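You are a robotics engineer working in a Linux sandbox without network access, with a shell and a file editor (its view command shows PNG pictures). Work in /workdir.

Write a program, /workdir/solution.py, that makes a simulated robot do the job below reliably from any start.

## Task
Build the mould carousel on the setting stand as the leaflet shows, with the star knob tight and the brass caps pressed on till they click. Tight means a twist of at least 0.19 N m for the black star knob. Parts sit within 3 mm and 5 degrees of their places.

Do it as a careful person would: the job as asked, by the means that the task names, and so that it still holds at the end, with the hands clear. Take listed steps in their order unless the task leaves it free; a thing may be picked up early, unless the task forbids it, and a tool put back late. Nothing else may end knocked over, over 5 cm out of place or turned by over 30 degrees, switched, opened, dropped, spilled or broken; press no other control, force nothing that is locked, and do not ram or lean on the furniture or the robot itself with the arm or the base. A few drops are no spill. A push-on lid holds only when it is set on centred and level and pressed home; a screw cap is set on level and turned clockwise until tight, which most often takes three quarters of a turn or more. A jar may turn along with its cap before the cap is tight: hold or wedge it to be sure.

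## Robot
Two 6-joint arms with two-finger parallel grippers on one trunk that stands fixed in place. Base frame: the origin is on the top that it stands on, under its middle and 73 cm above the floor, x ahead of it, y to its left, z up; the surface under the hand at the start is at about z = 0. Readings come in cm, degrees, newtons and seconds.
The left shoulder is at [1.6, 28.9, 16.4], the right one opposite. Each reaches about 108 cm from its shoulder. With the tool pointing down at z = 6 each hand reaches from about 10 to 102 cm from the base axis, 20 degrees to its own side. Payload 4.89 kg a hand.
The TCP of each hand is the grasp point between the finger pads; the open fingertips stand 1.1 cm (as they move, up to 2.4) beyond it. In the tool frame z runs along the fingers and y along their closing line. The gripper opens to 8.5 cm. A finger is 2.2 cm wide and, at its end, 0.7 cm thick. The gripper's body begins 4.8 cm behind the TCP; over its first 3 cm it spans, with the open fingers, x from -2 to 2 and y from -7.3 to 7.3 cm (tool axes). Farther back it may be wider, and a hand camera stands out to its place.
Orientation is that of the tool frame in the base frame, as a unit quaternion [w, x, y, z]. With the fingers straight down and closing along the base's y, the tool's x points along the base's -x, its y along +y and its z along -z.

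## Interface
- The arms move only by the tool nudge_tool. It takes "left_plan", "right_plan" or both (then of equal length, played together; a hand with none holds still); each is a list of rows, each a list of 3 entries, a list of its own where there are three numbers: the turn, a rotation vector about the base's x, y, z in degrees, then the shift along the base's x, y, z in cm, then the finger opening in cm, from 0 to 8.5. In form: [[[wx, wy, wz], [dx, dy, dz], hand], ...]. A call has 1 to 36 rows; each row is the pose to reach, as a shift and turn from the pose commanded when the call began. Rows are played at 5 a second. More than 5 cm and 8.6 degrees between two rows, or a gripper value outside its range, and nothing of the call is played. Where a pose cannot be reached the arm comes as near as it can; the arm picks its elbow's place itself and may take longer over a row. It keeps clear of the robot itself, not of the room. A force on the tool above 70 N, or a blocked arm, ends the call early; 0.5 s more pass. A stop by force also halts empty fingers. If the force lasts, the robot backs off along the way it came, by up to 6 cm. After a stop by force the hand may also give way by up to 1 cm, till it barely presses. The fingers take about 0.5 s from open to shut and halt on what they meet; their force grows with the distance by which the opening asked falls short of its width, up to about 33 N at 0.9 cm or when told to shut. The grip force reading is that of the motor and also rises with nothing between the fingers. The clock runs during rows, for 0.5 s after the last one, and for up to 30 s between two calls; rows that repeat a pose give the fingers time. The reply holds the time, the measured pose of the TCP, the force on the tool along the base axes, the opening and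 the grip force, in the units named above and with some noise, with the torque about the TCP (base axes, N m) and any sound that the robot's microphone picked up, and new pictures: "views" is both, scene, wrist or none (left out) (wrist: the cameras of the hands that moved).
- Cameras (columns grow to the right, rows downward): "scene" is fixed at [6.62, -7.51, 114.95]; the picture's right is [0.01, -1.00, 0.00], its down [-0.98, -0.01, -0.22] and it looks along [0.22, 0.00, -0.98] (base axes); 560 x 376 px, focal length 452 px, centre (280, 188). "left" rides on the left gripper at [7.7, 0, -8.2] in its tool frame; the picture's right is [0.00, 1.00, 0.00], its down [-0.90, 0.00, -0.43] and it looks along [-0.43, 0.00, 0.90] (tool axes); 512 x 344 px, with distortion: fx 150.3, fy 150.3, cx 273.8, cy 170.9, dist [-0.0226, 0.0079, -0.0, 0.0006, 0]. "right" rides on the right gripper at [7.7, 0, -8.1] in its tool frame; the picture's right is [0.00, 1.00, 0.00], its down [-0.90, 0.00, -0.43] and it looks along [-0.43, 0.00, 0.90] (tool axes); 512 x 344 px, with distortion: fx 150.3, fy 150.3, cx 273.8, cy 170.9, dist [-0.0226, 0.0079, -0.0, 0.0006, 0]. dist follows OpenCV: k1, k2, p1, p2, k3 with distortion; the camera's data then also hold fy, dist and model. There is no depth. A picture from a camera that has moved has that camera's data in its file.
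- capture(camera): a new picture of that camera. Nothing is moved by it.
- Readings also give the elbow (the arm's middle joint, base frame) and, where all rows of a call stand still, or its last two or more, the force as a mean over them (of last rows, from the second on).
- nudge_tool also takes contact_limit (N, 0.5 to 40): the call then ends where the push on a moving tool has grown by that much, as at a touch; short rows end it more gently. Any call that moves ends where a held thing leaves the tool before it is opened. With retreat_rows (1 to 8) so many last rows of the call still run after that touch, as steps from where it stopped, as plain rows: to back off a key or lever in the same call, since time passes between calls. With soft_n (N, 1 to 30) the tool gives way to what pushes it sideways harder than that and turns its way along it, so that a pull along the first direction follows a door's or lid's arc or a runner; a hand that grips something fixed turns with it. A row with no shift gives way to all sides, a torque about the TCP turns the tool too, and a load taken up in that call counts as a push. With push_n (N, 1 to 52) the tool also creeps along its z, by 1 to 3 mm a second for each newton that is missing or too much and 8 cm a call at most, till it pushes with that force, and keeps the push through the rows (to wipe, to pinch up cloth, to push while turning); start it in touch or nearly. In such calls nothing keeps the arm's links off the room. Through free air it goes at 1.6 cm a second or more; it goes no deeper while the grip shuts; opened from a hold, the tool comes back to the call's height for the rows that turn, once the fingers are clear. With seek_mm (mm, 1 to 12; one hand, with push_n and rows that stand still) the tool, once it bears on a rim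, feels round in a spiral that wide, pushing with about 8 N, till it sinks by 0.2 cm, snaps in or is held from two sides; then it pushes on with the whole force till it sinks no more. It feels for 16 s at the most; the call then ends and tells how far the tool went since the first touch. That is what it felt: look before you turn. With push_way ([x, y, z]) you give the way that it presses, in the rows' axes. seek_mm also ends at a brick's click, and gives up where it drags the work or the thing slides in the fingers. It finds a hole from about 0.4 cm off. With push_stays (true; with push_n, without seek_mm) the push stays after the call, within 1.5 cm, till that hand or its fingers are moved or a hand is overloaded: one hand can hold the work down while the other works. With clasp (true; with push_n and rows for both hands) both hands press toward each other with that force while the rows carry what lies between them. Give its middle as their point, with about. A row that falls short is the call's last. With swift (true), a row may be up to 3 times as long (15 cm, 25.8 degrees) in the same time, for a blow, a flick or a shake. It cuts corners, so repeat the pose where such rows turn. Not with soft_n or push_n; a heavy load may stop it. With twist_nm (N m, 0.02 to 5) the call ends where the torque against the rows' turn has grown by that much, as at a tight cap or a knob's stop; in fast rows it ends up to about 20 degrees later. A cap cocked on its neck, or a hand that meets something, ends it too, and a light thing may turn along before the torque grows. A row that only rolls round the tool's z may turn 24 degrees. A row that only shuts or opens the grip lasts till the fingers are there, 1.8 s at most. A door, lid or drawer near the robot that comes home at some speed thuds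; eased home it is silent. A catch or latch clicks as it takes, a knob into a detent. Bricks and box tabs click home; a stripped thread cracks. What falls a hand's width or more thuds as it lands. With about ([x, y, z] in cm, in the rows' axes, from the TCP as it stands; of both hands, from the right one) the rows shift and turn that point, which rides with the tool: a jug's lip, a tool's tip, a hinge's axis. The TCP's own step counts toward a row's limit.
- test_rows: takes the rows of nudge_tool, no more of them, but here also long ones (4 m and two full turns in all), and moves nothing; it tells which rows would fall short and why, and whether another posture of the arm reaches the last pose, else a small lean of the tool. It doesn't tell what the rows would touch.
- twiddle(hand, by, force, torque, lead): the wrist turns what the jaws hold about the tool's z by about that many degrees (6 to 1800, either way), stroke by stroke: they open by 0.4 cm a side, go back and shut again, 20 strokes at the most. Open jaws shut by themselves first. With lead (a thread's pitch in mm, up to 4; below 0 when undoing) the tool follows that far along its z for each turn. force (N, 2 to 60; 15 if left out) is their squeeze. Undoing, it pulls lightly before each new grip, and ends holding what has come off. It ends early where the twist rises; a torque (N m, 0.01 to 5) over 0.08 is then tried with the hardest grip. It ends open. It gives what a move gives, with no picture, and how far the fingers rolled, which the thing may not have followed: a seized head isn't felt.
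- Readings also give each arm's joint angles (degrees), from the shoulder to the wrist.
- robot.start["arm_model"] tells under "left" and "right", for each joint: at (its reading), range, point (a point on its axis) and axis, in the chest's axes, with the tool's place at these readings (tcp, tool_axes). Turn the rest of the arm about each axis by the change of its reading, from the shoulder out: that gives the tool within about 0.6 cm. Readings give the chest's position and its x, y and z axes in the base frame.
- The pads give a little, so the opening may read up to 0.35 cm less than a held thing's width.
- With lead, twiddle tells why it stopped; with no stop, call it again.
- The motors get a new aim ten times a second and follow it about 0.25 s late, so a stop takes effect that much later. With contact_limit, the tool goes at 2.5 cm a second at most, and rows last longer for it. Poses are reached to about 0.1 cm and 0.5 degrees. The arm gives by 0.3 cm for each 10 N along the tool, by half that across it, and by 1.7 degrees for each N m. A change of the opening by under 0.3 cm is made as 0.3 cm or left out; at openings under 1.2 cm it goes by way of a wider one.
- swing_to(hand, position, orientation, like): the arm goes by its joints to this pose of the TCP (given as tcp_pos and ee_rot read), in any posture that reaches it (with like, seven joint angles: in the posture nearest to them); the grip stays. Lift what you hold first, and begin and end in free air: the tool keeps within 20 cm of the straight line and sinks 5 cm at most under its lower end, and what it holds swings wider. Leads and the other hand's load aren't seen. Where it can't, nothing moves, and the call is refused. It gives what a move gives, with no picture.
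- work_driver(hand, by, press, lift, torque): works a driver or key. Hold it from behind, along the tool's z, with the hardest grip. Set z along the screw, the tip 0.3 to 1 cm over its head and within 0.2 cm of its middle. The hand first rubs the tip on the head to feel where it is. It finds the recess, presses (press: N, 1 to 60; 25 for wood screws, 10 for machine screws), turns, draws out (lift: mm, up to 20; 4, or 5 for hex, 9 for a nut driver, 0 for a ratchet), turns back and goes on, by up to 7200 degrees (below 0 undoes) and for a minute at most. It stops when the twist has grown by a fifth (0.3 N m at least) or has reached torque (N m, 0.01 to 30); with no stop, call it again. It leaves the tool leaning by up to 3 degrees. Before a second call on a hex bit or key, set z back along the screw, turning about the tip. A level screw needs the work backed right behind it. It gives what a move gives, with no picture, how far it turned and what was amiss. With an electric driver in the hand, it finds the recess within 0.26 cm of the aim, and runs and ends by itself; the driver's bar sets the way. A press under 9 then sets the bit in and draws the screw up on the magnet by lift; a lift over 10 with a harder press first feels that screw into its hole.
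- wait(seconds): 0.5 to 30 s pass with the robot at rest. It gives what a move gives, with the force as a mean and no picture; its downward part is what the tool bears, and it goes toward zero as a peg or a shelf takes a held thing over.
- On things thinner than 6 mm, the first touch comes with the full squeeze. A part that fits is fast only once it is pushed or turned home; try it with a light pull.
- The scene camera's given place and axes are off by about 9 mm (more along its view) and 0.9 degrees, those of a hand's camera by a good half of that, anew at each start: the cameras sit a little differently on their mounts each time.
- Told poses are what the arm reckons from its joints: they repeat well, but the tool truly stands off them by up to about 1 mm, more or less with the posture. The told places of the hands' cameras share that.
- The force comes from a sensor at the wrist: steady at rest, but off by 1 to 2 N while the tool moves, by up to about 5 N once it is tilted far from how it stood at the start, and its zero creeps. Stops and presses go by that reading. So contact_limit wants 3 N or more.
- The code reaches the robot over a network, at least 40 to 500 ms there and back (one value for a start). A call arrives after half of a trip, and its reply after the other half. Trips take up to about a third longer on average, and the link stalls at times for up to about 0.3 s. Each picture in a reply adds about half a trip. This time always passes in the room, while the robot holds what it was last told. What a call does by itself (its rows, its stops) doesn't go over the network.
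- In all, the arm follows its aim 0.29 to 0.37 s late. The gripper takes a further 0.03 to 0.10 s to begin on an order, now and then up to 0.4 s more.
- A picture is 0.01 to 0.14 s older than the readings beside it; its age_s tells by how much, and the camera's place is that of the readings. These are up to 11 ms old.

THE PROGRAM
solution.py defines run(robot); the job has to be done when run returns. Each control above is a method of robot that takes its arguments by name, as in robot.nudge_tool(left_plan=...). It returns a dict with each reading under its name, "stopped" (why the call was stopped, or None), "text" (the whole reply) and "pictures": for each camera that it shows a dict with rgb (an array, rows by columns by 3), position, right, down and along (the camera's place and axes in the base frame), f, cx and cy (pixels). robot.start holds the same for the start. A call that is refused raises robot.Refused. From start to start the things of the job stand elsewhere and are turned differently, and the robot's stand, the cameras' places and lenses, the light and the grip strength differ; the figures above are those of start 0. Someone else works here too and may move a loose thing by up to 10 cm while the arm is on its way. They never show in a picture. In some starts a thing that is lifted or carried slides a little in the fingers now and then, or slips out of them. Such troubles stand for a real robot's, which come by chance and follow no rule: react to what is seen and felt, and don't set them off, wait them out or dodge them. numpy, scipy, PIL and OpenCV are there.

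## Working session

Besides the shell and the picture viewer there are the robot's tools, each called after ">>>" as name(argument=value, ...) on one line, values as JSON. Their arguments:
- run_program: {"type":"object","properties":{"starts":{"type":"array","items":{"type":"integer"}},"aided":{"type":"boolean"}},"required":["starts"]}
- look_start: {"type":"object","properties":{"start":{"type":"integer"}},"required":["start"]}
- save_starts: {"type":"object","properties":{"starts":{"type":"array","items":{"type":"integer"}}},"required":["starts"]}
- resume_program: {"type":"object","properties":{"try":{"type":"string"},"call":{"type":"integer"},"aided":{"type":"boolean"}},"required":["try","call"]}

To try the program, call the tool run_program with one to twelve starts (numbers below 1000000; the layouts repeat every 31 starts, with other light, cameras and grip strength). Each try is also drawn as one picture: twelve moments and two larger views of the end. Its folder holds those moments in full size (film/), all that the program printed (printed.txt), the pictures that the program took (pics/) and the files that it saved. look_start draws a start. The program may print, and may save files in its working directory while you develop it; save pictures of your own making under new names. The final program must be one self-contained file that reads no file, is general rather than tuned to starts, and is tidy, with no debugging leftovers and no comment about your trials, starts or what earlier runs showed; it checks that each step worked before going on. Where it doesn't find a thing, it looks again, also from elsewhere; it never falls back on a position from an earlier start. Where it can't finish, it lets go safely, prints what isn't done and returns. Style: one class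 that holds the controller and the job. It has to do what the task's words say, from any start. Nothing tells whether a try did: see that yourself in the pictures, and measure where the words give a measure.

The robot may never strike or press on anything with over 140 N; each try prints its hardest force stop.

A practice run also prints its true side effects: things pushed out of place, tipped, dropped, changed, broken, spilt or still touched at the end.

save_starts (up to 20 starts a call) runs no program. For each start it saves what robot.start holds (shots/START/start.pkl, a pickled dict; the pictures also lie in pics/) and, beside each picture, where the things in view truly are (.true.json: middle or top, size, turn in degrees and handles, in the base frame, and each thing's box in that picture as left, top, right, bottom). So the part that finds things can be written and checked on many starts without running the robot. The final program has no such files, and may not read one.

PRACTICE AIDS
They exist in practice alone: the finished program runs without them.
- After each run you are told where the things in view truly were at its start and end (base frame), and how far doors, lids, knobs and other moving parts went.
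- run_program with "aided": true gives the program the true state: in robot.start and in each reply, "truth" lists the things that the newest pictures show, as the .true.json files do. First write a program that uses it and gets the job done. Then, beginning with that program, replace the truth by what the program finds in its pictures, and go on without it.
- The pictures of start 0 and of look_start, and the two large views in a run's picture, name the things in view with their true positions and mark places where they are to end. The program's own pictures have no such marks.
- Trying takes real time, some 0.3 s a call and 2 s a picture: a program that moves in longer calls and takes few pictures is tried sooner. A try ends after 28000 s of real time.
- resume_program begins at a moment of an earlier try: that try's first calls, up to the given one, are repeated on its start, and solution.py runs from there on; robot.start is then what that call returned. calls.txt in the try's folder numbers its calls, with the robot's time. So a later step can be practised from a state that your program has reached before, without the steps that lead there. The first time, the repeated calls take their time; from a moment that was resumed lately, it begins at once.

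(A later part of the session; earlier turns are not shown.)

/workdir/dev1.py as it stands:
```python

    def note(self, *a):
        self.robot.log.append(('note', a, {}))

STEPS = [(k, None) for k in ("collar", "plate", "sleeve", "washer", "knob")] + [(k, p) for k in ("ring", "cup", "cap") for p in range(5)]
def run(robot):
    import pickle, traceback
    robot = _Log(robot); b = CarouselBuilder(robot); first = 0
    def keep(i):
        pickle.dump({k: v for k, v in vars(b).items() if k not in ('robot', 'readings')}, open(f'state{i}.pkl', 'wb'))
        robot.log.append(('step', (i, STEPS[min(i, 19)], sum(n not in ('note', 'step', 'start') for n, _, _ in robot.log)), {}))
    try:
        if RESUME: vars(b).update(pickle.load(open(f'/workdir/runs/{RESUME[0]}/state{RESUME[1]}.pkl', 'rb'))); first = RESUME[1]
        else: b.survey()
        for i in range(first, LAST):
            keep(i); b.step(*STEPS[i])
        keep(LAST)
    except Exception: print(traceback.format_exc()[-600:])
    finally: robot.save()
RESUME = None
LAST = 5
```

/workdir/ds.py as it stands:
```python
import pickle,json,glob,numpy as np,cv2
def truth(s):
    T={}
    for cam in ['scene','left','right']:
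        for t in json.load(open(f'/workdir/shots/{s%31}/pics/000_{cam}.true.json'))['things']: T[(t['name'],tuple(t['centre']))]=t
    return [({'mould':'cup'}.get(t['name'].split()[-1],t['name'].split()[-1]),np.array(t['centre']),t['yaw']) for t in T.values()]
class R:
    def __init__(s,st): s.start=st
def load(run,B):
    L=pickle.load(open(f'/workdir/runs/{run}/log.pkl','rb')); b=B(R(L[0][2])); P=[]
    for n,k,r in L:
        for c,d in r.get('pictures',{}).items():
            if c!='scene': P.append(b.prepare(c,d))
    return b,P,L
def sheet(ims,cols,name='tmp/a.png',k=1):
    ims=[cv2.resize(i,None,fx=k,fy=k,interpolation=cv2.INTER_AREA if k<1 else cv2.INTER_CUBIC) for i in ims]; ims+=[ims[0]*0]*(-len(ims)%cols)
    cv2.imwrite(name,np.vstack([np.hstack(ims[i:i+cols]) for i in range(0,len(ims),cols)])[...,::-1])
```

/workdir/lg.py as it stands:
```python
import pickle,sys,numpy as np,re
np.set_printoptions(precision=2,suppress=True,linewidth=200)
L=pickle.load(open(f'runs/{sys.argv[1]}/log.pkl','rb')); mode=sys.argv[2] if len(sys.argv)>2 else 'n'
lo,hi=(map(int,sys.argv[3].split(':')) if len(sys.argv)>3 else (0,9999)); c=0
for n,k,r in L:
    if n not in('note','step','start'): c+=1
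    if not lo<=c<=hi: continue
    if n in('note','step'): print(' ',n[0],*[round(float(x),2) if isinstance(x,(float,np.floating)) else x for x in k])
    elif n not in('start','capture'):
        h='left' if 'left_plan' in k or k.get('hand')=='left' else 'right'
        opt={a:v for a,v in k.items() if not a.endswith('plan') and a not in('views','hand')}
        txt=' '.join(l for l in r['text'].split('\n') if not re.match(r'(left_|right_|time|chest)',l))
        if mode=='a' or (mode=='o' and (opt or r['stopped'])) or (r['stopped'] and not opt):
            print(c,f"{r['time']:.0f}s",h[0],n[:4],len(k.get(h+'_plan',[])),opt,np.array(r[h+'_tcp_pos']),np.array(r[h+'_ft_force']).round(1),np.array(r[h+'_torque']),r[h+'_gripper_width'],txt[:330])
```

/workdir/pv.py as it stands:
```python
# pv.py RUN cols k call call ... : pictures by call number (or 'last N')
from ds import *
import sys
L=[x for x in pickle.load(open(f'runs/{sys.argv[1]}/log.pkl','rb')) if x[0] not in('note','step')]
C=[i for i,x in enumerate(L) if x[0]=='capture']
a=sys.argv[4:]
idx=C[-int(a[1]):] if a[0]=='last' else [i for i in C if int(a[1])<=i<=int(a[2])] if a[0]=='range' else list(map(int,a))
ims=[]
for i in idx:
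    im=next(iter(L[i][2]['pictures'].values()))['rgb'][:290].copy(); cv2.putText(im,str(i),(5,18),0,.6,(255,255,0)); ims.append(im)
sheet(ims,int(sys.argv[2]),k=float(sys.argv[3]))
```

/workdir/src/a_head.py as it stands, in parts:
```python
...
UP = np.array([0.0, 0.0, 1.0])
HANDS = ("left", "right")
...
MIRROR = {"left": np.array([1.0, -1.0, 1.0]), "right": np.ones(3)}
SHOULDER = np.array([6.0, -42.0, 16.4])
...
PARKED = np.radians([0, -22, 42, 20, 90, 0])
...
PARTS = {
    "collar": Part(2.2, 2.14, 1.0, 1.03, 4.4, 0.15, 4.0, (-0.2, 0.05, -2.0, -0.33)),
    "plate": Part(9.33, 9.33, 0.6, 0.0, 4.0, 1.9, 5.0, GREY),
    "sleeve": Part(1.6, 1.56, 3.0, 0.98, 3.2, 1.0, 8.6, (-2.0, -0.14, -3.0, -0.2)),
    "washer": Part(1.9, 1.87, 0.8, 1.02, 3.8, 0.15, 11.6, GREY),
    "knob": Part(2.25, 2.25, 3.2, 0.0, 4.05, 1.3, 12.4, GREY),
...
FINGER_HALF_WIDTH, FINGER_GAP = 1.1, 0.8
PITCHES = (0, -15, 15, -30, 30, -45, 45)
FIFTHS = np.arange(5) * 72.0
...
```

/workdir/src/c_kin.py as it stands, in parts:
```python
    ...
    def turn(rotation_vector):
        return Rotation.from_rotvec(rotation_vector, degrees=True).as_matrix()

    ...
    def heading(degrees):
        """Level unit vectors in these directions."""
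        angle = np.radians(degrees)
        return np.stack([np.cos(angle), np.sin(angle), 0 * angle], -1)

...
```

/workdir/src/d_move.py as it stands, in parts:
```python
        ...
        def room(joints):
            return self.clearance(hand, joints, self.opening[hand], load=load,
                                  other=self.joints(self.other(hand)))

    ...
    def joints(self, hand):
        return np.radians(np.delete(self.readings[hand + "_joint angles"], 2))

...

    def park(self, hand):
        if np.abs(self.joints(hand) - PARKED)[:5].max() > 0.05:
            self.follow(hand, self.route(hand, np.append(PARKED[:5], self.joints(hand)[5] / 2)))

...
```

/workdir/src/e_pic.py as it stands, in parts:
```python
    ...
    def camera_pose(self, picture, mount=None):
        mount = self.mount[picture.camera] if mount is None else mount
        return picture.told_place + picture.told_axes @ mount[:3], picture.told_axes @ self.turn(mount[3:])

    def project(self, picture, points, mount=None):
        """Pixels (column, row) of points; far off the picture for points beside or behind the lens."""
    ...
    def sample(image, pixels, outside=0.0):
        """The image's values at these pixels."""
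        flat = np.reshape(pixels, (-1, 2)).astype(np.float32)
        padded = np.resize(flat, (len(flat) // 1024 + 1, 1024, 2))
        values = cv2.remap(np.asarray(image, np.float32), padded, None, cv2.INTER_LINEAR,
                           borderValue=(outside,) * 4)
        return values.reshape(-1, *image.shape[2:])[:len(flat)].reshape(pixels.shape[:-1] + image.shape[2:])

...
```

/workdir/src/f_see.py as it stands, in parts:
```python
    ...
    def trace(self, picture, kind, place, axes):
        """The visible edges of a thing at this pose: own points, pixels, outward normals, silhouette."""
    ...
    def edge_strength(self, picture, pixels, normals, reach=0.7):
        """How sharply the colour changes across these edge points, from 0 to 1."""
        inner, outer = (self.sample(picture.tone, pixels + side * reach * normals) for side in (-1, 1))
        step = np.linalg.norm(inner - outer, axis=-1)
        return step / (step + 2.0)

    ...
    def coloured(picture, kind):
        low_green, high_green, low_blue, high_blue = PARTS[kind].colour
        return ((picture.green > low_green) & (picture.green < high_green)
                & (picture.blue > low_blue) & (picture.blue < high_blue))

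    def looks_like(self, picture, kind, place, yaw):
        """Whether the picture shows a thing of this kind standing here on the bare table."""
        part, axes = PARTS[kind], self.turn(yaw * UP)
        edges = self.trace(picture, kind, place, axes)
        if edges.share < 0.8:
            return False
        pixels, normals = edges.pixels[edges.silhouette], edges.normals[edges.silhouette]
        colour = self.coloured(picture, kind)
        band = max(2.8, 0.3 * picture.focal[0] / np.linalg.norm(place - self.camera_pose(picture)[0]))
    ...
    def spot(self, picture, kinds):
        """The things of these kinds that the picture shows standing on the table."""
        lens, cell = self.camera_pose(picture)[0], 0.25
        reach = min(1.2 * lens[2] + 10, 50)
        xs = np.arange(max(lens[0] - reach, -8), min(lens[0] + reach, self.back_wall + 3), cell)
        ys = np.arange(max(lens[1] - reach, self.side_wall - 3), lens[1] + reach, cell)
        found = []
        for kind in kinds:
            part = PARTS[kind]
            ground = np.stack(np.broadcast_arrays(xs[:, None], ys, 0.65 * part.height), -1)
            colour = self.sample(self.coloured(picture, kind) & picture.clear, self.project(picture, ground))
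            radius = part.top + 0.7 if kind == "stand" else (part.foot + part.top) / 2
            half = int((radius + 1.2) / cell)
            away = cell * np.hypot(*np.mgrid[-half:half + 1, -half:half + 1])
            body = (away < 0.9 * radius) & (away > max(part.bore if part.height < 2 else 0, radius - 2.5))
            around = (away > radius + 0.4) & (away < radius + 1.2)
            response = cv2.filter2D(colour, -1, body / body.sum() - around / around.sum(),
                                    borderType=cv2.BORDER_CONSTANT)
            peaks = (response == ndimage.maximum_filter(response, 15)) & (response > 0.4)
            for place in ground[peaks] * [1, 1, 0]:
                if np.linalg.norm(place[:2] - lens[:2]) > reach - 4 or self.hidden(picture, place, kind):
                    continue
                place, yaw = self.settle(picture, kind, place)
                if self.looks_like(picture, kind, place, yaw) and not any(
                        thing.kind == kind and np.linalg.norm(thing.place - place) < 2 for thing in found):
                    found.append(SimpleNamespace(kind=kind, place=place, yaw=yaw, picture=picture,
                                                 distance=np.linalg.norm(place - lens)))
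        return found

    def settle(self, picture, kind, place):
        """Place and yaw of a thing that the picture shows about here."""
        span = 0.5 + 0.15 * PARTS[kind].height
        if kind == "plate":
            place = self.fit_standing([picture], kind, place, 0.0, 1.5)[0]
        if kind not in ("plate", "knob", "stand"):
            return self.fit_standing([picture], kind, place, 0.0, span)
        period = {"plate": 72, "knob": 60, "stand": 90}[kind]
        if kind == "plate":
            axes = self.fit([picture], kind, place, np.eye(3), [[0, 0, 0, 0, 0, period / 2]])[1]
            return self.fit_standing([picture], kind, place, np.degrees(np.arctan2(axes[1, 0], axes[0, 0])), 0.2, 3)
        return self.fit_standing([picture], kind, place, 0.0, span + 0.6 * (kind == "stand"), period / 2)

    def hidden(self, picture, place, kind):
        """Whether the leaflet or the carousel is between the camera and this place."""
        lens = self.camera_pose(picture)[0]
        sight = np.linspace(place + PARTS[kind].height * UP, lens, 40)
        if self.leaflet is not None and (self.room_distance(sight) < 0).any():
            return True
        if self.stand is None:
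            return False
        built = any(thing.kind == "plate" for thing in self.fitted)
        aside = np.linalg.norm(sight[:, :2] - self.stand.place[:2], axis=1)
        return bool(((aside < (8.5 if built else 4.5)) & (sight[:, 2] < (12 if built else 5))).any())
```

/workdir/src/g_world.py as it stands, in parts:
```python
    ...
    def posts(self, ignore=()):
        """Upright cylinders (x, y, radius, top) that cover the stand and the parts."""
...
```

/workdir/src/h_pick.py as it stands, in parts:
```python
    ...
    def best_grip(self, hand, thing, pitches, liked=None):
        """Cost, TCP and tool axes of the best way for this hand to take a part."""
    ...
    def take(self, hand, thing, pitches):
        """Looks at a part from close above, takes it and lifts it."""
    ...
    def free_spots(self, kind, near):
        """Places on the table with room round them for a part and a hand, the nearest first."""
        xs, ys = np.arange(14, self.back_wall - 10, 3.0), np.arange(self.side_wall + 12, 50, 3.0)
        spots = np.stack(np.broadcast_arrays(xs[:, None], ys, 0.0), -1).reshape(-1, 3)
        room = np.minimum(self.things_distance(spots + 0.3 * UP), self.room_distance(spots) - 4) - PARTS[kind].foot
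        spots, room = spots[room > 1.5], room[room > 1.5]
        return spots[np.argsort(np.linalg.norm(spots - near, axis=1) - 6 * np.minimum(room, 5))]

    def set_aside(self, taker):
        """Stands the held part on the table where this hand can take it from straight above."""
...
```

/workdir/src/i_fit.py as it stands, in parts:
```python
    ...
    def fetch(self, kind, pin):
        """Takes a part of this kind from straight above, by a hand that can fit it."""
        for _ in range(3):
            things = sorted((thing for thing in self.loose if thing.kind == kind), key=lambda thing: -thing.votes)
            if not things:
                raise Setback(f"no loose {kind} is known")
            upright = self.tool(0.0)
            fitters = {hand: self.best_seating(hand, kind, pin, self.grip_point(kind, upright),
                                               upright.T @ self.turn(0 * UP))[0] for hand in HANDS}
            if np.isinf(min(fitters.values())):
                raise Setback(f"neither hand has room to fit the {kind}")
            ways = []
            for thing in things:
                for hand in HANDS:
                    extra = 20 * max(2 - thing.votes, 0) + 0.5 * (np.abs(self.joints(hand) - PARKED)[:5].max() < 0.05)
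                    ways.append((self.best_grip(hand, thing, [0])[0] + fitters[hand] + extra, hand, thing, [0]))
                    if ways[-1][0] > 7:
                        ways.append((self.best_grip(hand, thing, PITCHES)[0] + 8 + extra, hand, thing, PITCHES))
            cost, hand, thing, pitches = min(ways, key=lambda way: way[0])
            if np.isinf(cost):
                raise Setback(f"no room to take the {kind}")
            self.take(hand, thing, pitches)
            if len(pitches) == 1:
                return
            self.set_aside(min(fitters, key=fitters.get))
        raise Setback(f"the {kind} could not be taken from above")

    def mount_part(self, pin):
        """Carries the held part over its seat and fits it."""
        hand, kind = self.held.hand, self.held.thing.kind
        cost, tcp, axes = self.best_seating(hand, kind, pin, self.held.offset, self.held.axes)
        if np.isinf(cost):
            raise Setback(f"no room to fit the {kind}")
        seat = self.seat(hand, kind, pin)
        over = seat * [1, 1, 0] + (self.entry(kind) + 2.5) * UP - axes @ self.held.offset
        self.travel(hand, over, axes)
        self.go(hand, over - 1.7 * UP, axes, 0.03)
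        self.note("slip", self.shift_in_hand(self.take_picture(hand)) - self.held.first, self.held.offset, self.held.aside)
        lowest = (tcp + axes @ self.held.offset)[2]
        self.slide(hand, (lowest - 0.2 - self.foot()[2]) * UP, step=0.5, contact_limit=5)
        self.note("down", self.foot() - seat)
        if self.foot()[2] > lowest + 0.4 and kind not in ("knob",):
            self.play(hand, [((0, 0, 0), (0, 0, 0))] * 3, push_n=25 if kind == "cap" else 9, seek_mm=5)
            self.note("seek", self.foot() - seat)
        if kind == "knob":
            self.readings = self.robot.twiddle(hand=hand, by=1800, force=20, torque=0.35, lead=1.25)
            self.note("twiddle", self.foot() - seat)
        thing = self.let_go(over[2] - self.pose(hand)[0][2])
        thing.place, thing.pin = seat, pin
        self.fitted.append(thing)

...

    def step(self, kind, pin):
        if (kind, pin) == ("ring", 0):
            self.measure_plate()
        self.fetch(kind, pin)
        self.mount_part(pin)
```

View /workdir/tmp/a.png

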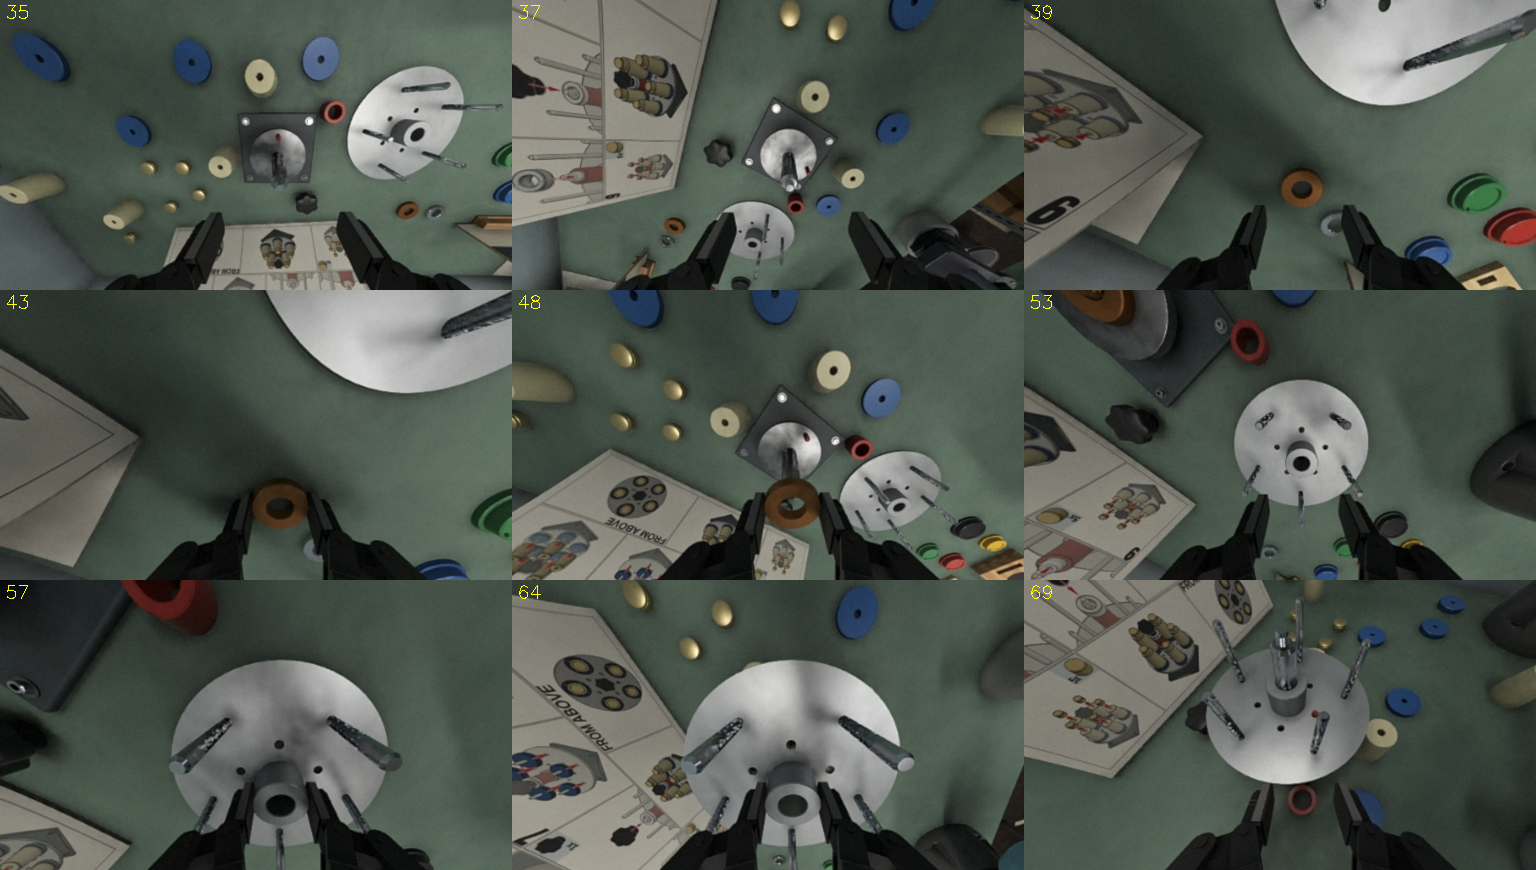

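```bash
cd /workdir
python - <<'E'
s=open('src/f_see.py').read()
a=s.index("    def looks_like("); z=s.index("        if kind == \"knob\":\n            lobed")
s=s[:a]+'''    def looks_like(self, picture, kind, place, yaw, expected=False):
        """Whether the picture shows a thing of this kind standing here; an expected one may be hemmed in."""
        part, axes = PARTS[kind], self.turn(yaw * UP)
        edges = self.trace(picture, kind, place, axes)
        if edges.share < (0.6 if expected else 0.8):
            return False
        pixels, normals = edges.pixels[edges.silhouette], edges.normals[edges.silhouette]
        colour = self.coloured(picture, kind)
        band = max(2.8, 0.3 * picture.focal[0] / np.linalg.norm(place - self.camera_pose(picture)[0]))
        face = place + part.height * UP + (part.top + part.bore) / 2 * self.heading(np.arange(0, 360, 20.0))
        face = self.project(picture, face)
        middle = self.project(picture, place + part.height * UP + 0.1 * self.heading(FIFTHS))
        bright = picture.tone.mean(2)
        hole = np.log(np.median(self.sample(bright, face)) / self.sample(bright, middle).mean())
        shade = np.log(np.median(self.sample(bright, pixels - 1.5 * normals))
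                       / np.median(self.sample(bright, pixels + 2 * band * normals)))
        around = pixels + band * normals
        if not (self.sample(colour, face).mean() > (0.5 if expected else 0.7)
                and self.sample(colour, pixels - 1.5 * normals).mean() > (0.35 if expected else 0.5)
                and self.sample(picture.table, around).mean() > (0.25 if expected else 0.55)
                and self.sample(colour, around).mean() < (0.6 if expected else 0.3)
                and np.median(self.edge_strength(picture, pixels, normals)) > 0.17):
            return False
'''+s[z:]
a=s.index("            for place in ground[peaks]"); z=s.index("    def settle(")
s=s[:a]+'''            known = [thing.place for thing in self.loose if thing.kind == kind and thing.votes > 1]
            for index, place in enumerate(known + list(ground[peaks] * [1, 1, 0])):
                if (np.linalg.norm(place[:2] - lens[:2]) > reach - 4 or self.hidden(picture, place, kind)
                        or any(one.kind == kind and np.linalg.norm(one.place - place) < 2 for one in found)):
                    continue
                settled, yaw = self.settle(picture, kind, place)
                expected = index < len(known) and np.linalg.norm(settled - place) < 0.6
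                if self.looks_like(picture, kind, settled, yaw, expected):
                    found.append(SimpleNamespace(kind=kind, place=settled, yaw=yaw, picture=picture,
                                                 distance=np.linalg.norm(settled - lens)))
        return found

'''+s[z:]
a=s.index("        built = any(")
s=s[:a]+'''        return any(((np.hypot(sight[:, 0] - x, sight[:, 1] - y) < radius) & (sight[:, 2] < top)).any()
                   for x, y, radius, top in self.posts(self.loose) if radius > 1 and top > 1)
'''
s=s.replace("sight = np.linspace(place + PARTS[kind].height * UP, lens, 40)","sight = np.linspace(place + PARTS[kind].height * UP, lens, 60)")
open('src/f_see.py','w').write(s)
s=open('src/i_fit.py').read()
s=s.replace('''    def step(self, kind, pin):
''','''    def clear_stand(self):
        """Moves away the parts that the plate would overhang."""
        for _ in range(12):
            near = [thing for thing in self.loose if thing.kind != "plate" and thing.votes > 1
                    and np.linalg.norm(thing.place - self.stand.place) < CLEAR_RADIUS]
            if not near:
                return
            ways = [(self.best_grip(hand, thing, PITCHES)[0] + 1.5 * self.parked(hand), hand, thing)
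                    for thing in near for hand in HANDS]
            _, hand, thing = min(ways, key=lambda way: way[0])
            self.take(hand, thing, PITCHES)
            self.set_aside(min(HANDS, key=lambda one: np.linalg.norm(self.stand.place - SHOULDER * MIRROR[one])
                               - 10 * (one == hand)))

    def step(self, kind, pin):
        if kind == "plate":
            self.clear_stand()
''').replace("0.5 * (np.abs(self.joints(hand) - PARKED)[:5].max() < 0.05)","0.5 * self.parked(hand)")
open('src/i_fit.py','w').write(s)
s=open('src/d_move.py').read()
s=s.replace('''    def park(self, hand):
        if np.abs(self.joints(hand) - PARKED)[:5].max() > 0.05:''','''    def parked(self, hand):
        return np.abs(self.joints(hand) - PARKED)[:5].max() < 0.05

    def park(self, hand):
        if not self.parked(hand):''')
open('src/d_move.py','w').write(s)
s=open('src/h_pick.py').read()
s=s.replace("        spots, room = spots[room > 1.5], room[room > 1.5]\n","        free = (room > 1.5) & (np.linalg.norm(spots - self.stand.place, axis=1) > CLEAR_RADIUS + 3)\n        spots, room = spots[free], room[free]\n")
open('src/h_pick.py','w').write(s)
E
sed -i 's/^PITCHES =/CLEAR_RADIUS = 13.5\nPITCHES =/' src/a_head.py; sed -i 's/^LAST = 5/LAST = 20/' dev1.py; ./mk.sh dev1.py dev_tail.py
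```

```text
(no output)
```

>>> run_program(starts=[0])

```text
start 0: the program ran to its end; ended at 1025 s after 474 calls; force stops 0; side effects: none; picture: runs/007_start0/film.png
truly, at the start (base frame, cm): bronze thrust collar middle [49.4, 27.7, 0.5], turned 98.0 degrees; carousel plate middle [32.2, 20.5, 3.5], turned 180.0 degrees; red spacer sleeve middle [29.0, 7.4, 1.5], turned -177.0 degrees; clamp washer middle [50.1, 34.3, 0.4], turned -83.0 degrees; blue seat ring middle [22.1, 5.1, 0.5], turned 139.0 degrees; nylon cup mould middle [37.0, -10.2, 2.3], turned 57.0 degrees; blue seat ring middle [32.0, -25.7, 0.5], turned 166.0 degrees; nylon cup mould middle [48.5, -32.9, 2.3], turned 108.0 degrees; blue seat ring middle [22.0, -34.2, 0.5], turned -157.0 degrees; nylon cup mould middle [24.7, -3.3, 2.3], turned 98.0 degrees; blue seat ring middle [20.5, -44.1, 0.5], turned 29.0 degrees; nylon cup mould middle [8.0, -23.2, 2.3], turned -51.0 degrees; blue seat ring middle [22.3, -13.3, 0.5], turned -69.0 degrees; nylon cup mould middle [42.0, -46.8, 2.3], turned -167.0 degrees; brass mould cap middle [38.7, -18.8, 0.7], turned 174.0 degrees; brass mould cap middle [57.1, -36.5, 0.7], turned -55.0 degrees
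truly, at the end (base frame, cm): carousel plate middle [35.7, -1.0, 8.5], turned -160.0 degrees; red spacer sleeve middle [35.7, -1.0, 10.1], turned -95.0 degrees; clamp washer middle [35.7, -1.0, 12.0], turned -88.0 degrees; blue seat ring middle [30.2, 2.7, 6.1], turned 141.0 degrees; nylon cup mould middle [42.3, -0.8, 8.8], turned 72.0 degrees; blue seat ring middle [37.5, 5.3, 6.1], turned 151.0 degrees; nylon cup mould middle [37.5, 5.3, 8.8], turned 88.0 degrees; blue seat ring middle [30.4, -5.1, 6.1], turned -9.0 degrees; nylon cup mould middle [30.2, 2.7, 8.8], turned -60.0 degrees; blue seat ring middle [37.9, -7.2, 6.1], turned 167.0 degrees; nylon cup mould middle [37.9, -7.2, 8.8], turned -6.0 degrees; blue seat ring middle [42.3, -0.8, 6.1], turned 12.0 degrees; nylon cup mould middle [30.5, -5.1, 8.8], turned -97.0 degrees; brass mould cap middle [37.5, 5.3, 11.8], turned 155.0 degrees; brass mould cap middle [38.0, -7.2, 12.0], turned -116.0 degrees; brass mould cap middle [42.3, -0.8, 12.0], turned -114.0 degrees
```

```bash
cd /workdir && sed -i "s/|time|chest)'/|time|chest|(left|right) joints allow)'/; s/r'(left_|right_|/r'(left_|right_|/" lg.py && python lg.py 007_start0 o 100:480 | grep -v "contact_limit': 5} .* [0-9.]* $" | cut -c1-420
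```

```text
  n slip [-0.03  0.03 -0.  ] [0.09 0.   4.21] 0.05
110 258s r nudg 20 {'contact_limit': 5} [35.65 -1.02 13.02] [ 0.4 -0.1 -6.9] [0. 0. 0.] 4.05 stopped in row 13 (right hand): the force on the tool changed by as much as was asked; the commanded pose now lies on the row's line, as far along as the tool got
  n down [0.08 0.   3.81]
111 276s r nudg 3 {'push_n': 9, 'seek_mm': 5} [35.7  -0.93  9.2 ] [-0.5 -0.2 -5.1] [ 0.03 -0.02 -0.08] 4.05 the right tool went since the first touch: [0.05, 0.11, -0.02] stopped in row 3 (right hand): it sank and bears again, or is held from two sides; the commanded pose is now the measured one
  n seek [ 0.1   0.03 -0.01]
  s 2 ('sleeve', None) 113
  n slip [-0.04  0.01 -0.47] [0.06 0.   3.41] 0.06
127 302s r nudg 12 {'contact_limit': 5} [35.68 -1.05 12.  ] [-0.4  0.7  1. ] [-0.06 -0.12  0.02] 3.08 stopped in row 12 (right hand): the force on the tool changed by as much as was asked; the commanded pose now lies on the row's line, as far along as the tool got
  n down [ 0.03  0.   -0.01]
  s 3 ('washer', None) 129
  n slip [0.06 0.77 0.52] [ 0.05 -0.    2.46] -0.01
142 326s r nudg 6 {'contact_limit': 5} [35.65 -1.04 14.06] [-0.5 -0.3  0.8] [ 0.05 -0.07  0.01] 3.75 stopped in row 6 (right hand): the force on the tool changed by as much as was asked; the commanded pose now lies on the row's line, as far along as the tool got
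  n down [0.02 0.04 0.  ]
  s 4 ('knob', None) 144
  n slip [  0.17   0.27 -13.32] [0.09 0.   3.58] 0.01
158 349s r nudg 5 {'contact_limit': 5} [35.59 -1.08 17.3 ] [ 0.3  0.1 -0.1] [-0.04  0.02  0.  ] 4.29 stopped in row 3 (right hand): the force on the tool changed by as much as was asked; the commanded pose now lies on the row's line, as far along as the tool got
  n down [-0.04 -0.03  1.32]
159 416s r twid 0 {'by': 1800, 'force': 20, 'torque': 0.35, 'lead': 1.25} [35.69 -1.07 17.03] [-0.4 -0.4 -0.6] [ 0.05 -0.07  0.  ] 6.4 fingers rolled: 1050.0 strokes: 7
  n twiddle [0.1  0.07 1.05]
  s 5 ('ring', 0) 161
  n plate left [0.05 0.05 5.  ] 2.62 -0.73
  n plate right [0.04 0.04 5.  ] 2.23 -0.73
  n slip [-0.43  0.23 -3.8 ] [0.11 0.   2.32] 0.02
189 480s r nudg 16 {'contact_limit': 5} [42.14 -0.77 14.24] [0.6 1.1 0.2] [-0.07 -0.01  0.01] 5.13 stopped in row 4 (right hand): the force on the tool changed by as much as was asked; the commanded pose now lies on the row's line, as far along as the tool got
  n down [0.07 0.02 6.32]
190 486s r nudg 3 {'push_n': 9, 'seek_mm': 5} [42.31 -0.75  7.84] [-1.   0.1  1. ] [-0.08 -0.16  0.01] 5.13 the right tool went since the first touch: [0.14, -0.02, -6.32] stopped in row 3 (right hand): it sank and bears again, or is held from two sides; the commanded pose is now the measured one
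  n seek [ 0.2   0.01 -0.08]
  s 6 ('ring', 1) 192
  n slip [ 0.08 -0.06  1.16] [0.01 0.   2.24] 0.01
208 518s r nudg 16 {'contact_limit': 5} [37.39  5.34  7.84] [-1.2 -0.4  0.9] [-0.02 -0.15  0.02] 5.21 stopped in row 16 (right hand): the force on the tool changed by as much as was asked; the commanded pose now lies on the row's line, as far along as the tool got
  n down [ 0.    0.09 -0.  ]
  s 7 ('ring', 2) 210
  n slip [-0.09  0.19 -7.98] [0.07 0.   2.22] 0.02
225 548s l nudg 16 {'contact_limit': 5} [30.18  2.68 14.  ] [ 0.4  0.4 -1.1] [-0.06  0.03  0.  ] 5.16 stopped in row 4 (left hand): the force on the tool changed by as much as was asked; the commanded pose now lies on the row's line, as far along as the tool got
  n down [0.   0.06 6.18]
226 560s l nudg 3 {'push_n': 9, 'seek_mm': 5} [30.23  2.97  7.81] [ 0.5 -0.4  0.4] [-0.05  0.05  0.  ] 5.16 the left tool went since the first touch: [0.06, 0.27, 0.01] stopped in row 3 (left hand): it sank and bears again, or is held from two sides; the commanded pose is now the measured one
  n seek [ 0.07  0.33 -0.01]
  s 8 ('ring', 3) 228
  n slip [-0.17  0.15 -1.7 ] [ 0.06 -0.    2.21] -0.02
242 588s l nudg 16 {'contact_limit': 5} [30.5  -5.09 14.2 ] [0.8 0.5 0.6] [-0.08  0.03  0.  ] 5.08 stopped in row 4 (left hand): the force on the tool changed by as much as was asked; the commanded pose now lies on the row's line, as far along as the tool got
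  n down [-0.03 -0.01  6.39]
243 596s l nudg 3 {'push_n': 9, 'seek_mm': 5} [30.31 -4.93  7.75] [0.5 1.1 1.9] [-0.1   0.07  0.  ] 5.08 the left tool went since the first touch: [-0.14, 0.18, -6.39] stopped in row 3 (left hand): it sank and bears again, or is held from two sides; the commanded pose is now the measured one
  n seek [-0.24  0.16 -0.06]
  s 9 ('ring', 4) 245
255 621s l nudg 6 {'contact_limit': 4} [ 31.86 -35.47   2.54] [-0.3  0.3  0.6] [-0.11 -0.08 -0.02] 5.21 stopped in row 6 (left hand): the force on the tool changed by as much as was asked; the commanded pose now lies on the row's line, as far along as the tool got
  n slip [-0.12  0.27 -8.06] [-0.01 -0.    2.21] -0.02
271 645s l nudg 16 {'contact_limit': 5} [37.91 -7.1   7.81] [1.1 0.3 0.8] [-0.06  0.12  0.01] 5.13 stopped in row 16 (left hand): the force on the tool changed by as much as was asked; the commanded pose now lies on the row's line, as far along as the tool got
  n down [-0.04  0.04 -0.  ]
  s 10 ('cup', 0) 273
  n slip [-0.03  0.12  0.47] [0.06 0.   4.69] 0.02
288 674s l nudg 14 {'contact_limit': 5} [42.27 -0.7  11.32] [0.1 0.1 0.9] [-0.03  0.02  0.  ] 4.0 stopped in row 14 (left hand): the force on the tool changed by as much as was asked; the commanded pose now lies on the row's line, as far along as the tool got
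  n down [-0.01  0.01  0.13]
  s 11 ('cup', 1) 290
  n slip [-0.03  0.17  0.25] [-0.    0.    4.72] 0.03
303 699s l nudg 14 {'contact_limit': 5} [37.44  5.45 14.28] [ 0.8  1.2 -1.6] [ 0.02  0.05 -0.01] 4.08 stopped in row 9 (left hand): the force on the tool changed by as much as was asked; the commanded pose now lies on the row's line, as far along as the tool got
  n down [0.06 0.05 3.06]
304 722s l nudg 3 {'push_n': 9, 'seek_mm': 5} [37.71  5.32 11.29] [ 5.9 11.1  7.6] [ 0.04 -0.03  0.05] 4.08 the left tool went since the first touch: [0.26, -0.12, 0.0]
  n seek [ 0.36 -0.11  0.07]
  s 12 ('cup', 2) 306
  n slip [ 0.02 -0.08 -0.33] [ 0.09 -0.    4.69] -0.04
320 750s l nudg 15 {'contact_limit': 5} [30.17  2.66 16.7 ] [ 0.5 -0.7  0.6] [-0.02 -0.01 -0.01] 4.05 stopped in row 4 (left hand): the force on the tool changed by as much as was asked; the commanded pose now lies on the row's line, as far along as the tool got
  n down [-0.    0.06  5.51]
321 759s l nudg 3 {'push_n': 9, 'seek_mm': 5} [30.34  2.93 11.17] [ 0.8 -0.2  1.6] [-0.01  0.07  0.  ] 4.05 the left tool went since the first touch: [0.18, 0.26, -5.5] stopped in row 3 (left hand): it sank and bears again, or is held from two sides; the commanded pose is now the measured one
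  n seek [ 0.13  0.34 -0.02]
  s 13 ('cup', 3) 323
334 783s l nudg 7 {'contact_limit': 4} [ 37.92 -35.66   4.91] [ 0.1  0.2 -0.1] [-0.07 -0.04 -0.01] 3.97 stopped in row 7 (left hand): the force on the tool changed by as much as was asked; the commanded pose now lies on the row's line, as far along as the tool got
  n slip [-0.02  0.7   0.13] [0.   0.   4.63] 0.01
349 804s l nudg 14 {'contact_limit': 5} [30.5  -5.07 17.24] [0.6 0.1 0.6] [-0.02 -0.02  0.  ] 3.89 stopped in row 3 (left hand): the force on the tool changed by as much as was asked; the commanded pose now lies on the row's line, as far along as the tool got
  n down [0.02 0.03 6.11]
350 812s l nudg 3 {'push_n': 9, 'seek_mm': 5} [30.41 -5.   11.77] [0.3 1.1 1.4] [-0.1   0.06 -0.02] 3.89 the left tool went since the first touch: [-0.08, 0.1, -5.46] stopped in row 3 (left hand): it sank and bears again, or is held from two sides; the commanded pose is now the measured one
  n seek [-0.06  0.11  0.64]
  s 14 ('cup', 4) 352
362 838s r nudg 7 {'contact_limit': 4} [ 14.78 -14.01   4.83] [-1.  -0.7  0.9] [ 0.1  -0.1   0.06] 4.08 stopped in row 7 (right hand): the force on the tool changed by as much as was asked; the commanded pose now lies on the row's line, as far along as the tool got
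  n slip [0.01 0.03 0.45] [-0.05  0.    4.65] 0.05
381 874s l nudg 14 {'contact_limit': 5} [37.9 -7.1 11.2] [-0.4  0.7  0.2] [0.05 0.02 0.  ] 4.08 stopped in row 14 (left hand): the force on the tool changed by as much as was asked; the commanded pose now lies on the row's line, as far along as the tool got
  n down [-0.06  0.02  0.05]
  s 15 ('cap', 0) 383
  n slip [ 1.4  -1.32 18.13] [0.02 0.   2.65] 0.07
397 898s l nudg 5 {'contact_limit': 5} [42.3  -0.74 13.89] [ 0.2 -0.1  1. ] [-0.01  0.03  0.  ] 2.51 stopped in row 5 (left hand): the force on the tool changed by as much as was asked; the commanded pose now lies on the row's line, as far along as the tool got
  n down [ 0.05 -0.06  0.14]
  s 16 ('cap', 1) 399
  n slip [ 1.19 -1.1  14.21] [-0.01 -0.    2.7 ] -0.01
413 923s l nudg 5 {'contact_limit': 5} [37.43  5.41 14.39] [ 0.3  0.1 -1.1] [-0.01  0.03 -0.01] 2.57 stopped in row 5 (left hand): the force on the tool changed by as much as was asked; the commanded pose now lies on the row's line, as far along as the tool got
  n down [0.06 0.   0.59]
414 932s l nudg 3 {'push_n': 25, 'seek_mm': 5} [37.56  5.52 13.73] [-0.4 -1.3  0.8] [ 0.02 -0.01 -0.04] 2.51 the left tool went since the first touch: [0.11, 0.13, -0.17] heard: snap stopped in row 3 (left hand): it sank and bears again, or is held from two sides; the commanded pose is now the measured one
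  n seek [ 0.18  0.04 -0.07]
  s 17 ('cap', 2) 416
  n slip [ 1.51 -1.33 18.87] [-0.02  0.    2.64] 0.01
429 956s l nudg 5 {'contact_limit': 5} [30.15  2.75 13.88] [ 1.4 -0.3  0.9] [ 0.01  0.08 -0.01] 2.57 stopped in row 5 (left hand): the force on the tool changed by as much as was asked; the commanded pose now lies on the row's line, as far along as the tool got
  n down [0.06 0.05 0.14]
  s 18 ('cap', 3) 431
  n slip [ 1.44 -1.39 17.16] [-0.06  0.    2.71] 0.01
444 980s l nudg 5 {'contact_limit': 5} [30.39 -5.08 13.94] [1.4 0.  1.1] [0.04 0.03 0.  ] 2.57 stopped in row 5 (left hand): the force on the tool changed by as much as was asked; the commanded pose now lies on the row's line, as far along as the tool got
  n down [-0.02  0.03  0.13]
  s 19 ('cap', 4) 446
455 999s l nudg 6 {'contact_limit': 4} [ 46.86 -32.57   2.85] [ 0.5 -0.2  0.2] [-0.02  0.01 -0.01] 2.57 stopped in row 6 (left hand): the force on the tool changed by as much as was asked; the commanded pose now lies on the row's line, as far along as the tool got
  n slip [ 1.45 -1.3  17.58] [-0.02  0.    2.67] 0.08
472 1022s l nudg 5 {'contact_limit': 5} [37.99 -7.15 13.93] [-0.5  0.2  0.3] [0.01 0.03 0.01] 2.57 stopped in row 5 (left hand): the force on the tool changed by as much as was asked; the commanded pose now lies on the row's line, as far along as the tool got
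  n down [-0.01 -0.02  0.16]
  s 20 ('cap', 4) 474
```

View /workdir/runs/007_start0/film.png

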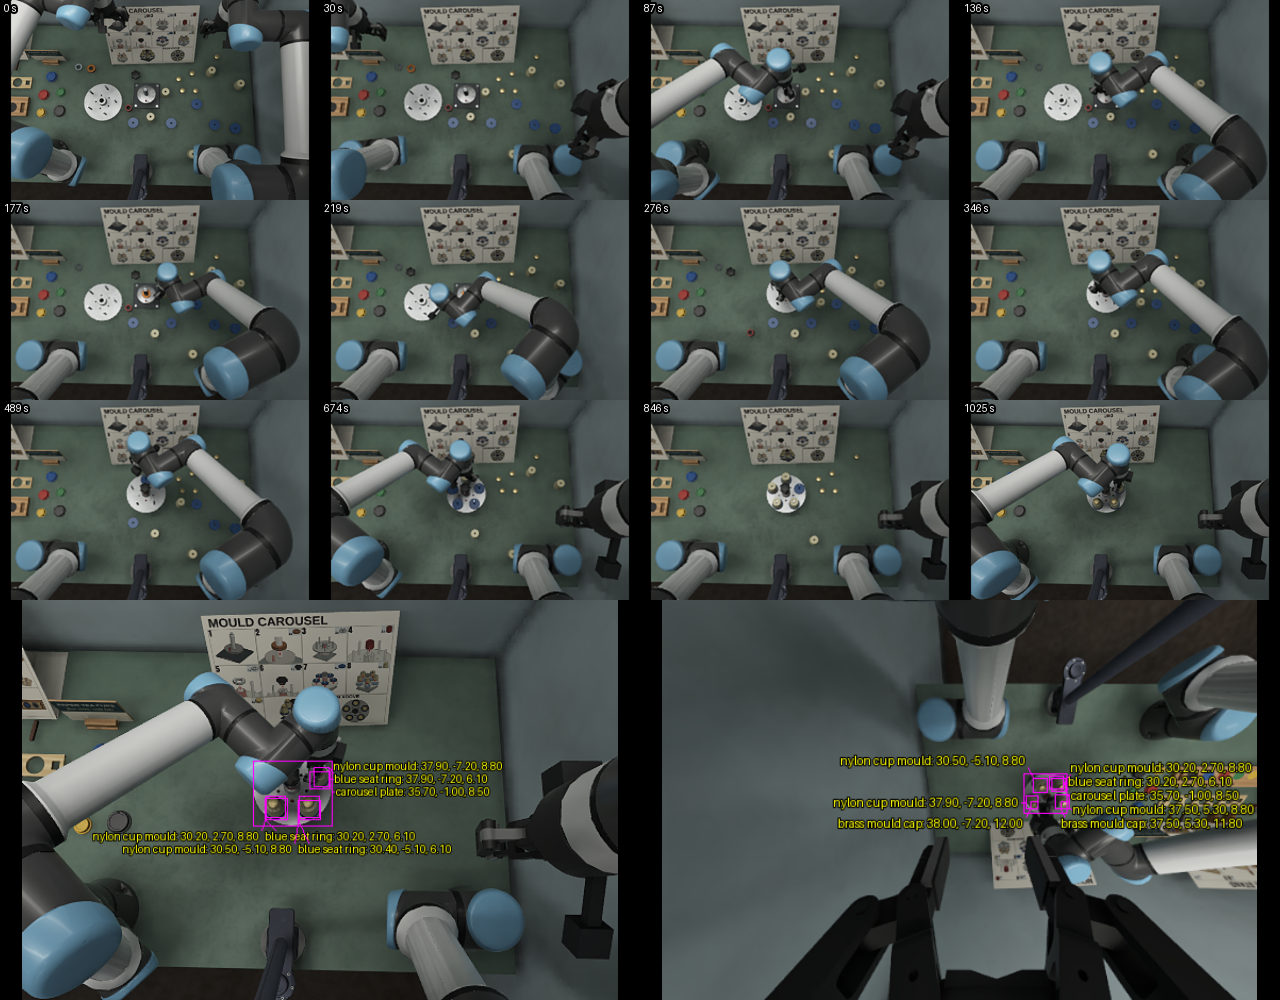

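```bash
cd /workdir && python - <<'E'
import pickle
L=[x for x in pickle.load(open('runs/007_start0/log.pkl','rb')) if x[0] not in('note','step')]
print(L[159][2]['text']); print([k for k in L[159][2] if not k.startswith(('left','right'))]); print({k:v for k,v in L[414][2].items() if not k.startswith(('left','right','text','chest'))})
print([i for i,x in enumerate(L) if x[0]=='capture' and 125<i<215 or x[0]=='capture' and 335<i<400])
E
python pv.py 007_start0 3 1 range 131 192
```

```text
time: 415.6
left_tcp_pos: [13.45, 28.55, 68.45]
left_ee_rot: [-0.001, -0.644, 0.765, -0.002]
left_ft_force: [0.6, -0.4, -0.6]
left_mean force: [0.72, -0.28, -0.58]
left_torque: [0.05, 0.08, -0.01]
left_gripper_width: 8.53
left_grip_force: 0.0
left_joint angles: [-0.3, -22.1, 0.0, 42.0, 20.0, 89.8, 79.9]
left_elbow: [-10.0, 41.19, 55.81]
right_tcp_pos: [35.69, -1.07, 17.03]
right_ee_rot: [0.002, 0.839, 0.544, -0.007]
right_ft_force: [-0.4, -0.4, -0.6]
right_mean force: [-0.39, -0.29, -0.55]
right_torque: [0.05, -0.07, 0.0]
right_gripper_width: 6.4
right_grip_force: 0.0
right_joint angles: [38.8, 5.4, 0.0, 110.9, 115.4, 90.2, 152.9]
right_elbow: [8.69, -39.02, 58.69]
chest position: [-0.0, -0.02, 16.4]
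chest axes: [[1.0, 0.0, 0.0], [0.0, 1.0, 0.0], [0.0, 0.0, 1.0]]
fingers rolled: 1050.0
strokes: 7
['stopped', 'text', 'time', 'chest position', 'chest axes', 'fingers rolled', 'strokes', 'pictures']
{'stopped': 'stopped in row 3 (left hand): it sank and bears again, or is held from two sides; the commanded pose is now the measured one', 'time': 932.3, 'the left tool went since the first touch': [0.11, 0.13, -0.17], 'heard': 'snap', 'stopped in row 3 (left hand)': 'it sank and bears again, or is held from two sides; the commanded pose is now the measured one', 'pictures': {}}
[126, 131, 134, 141, 146, 150, 157, 165, 167, 169, 172, 174, 176, 178, 181, 188, 194, 200, 207, 213, 338, 341, 348, 355, 359, 367, 373, 380, 385, 389, 396]
```

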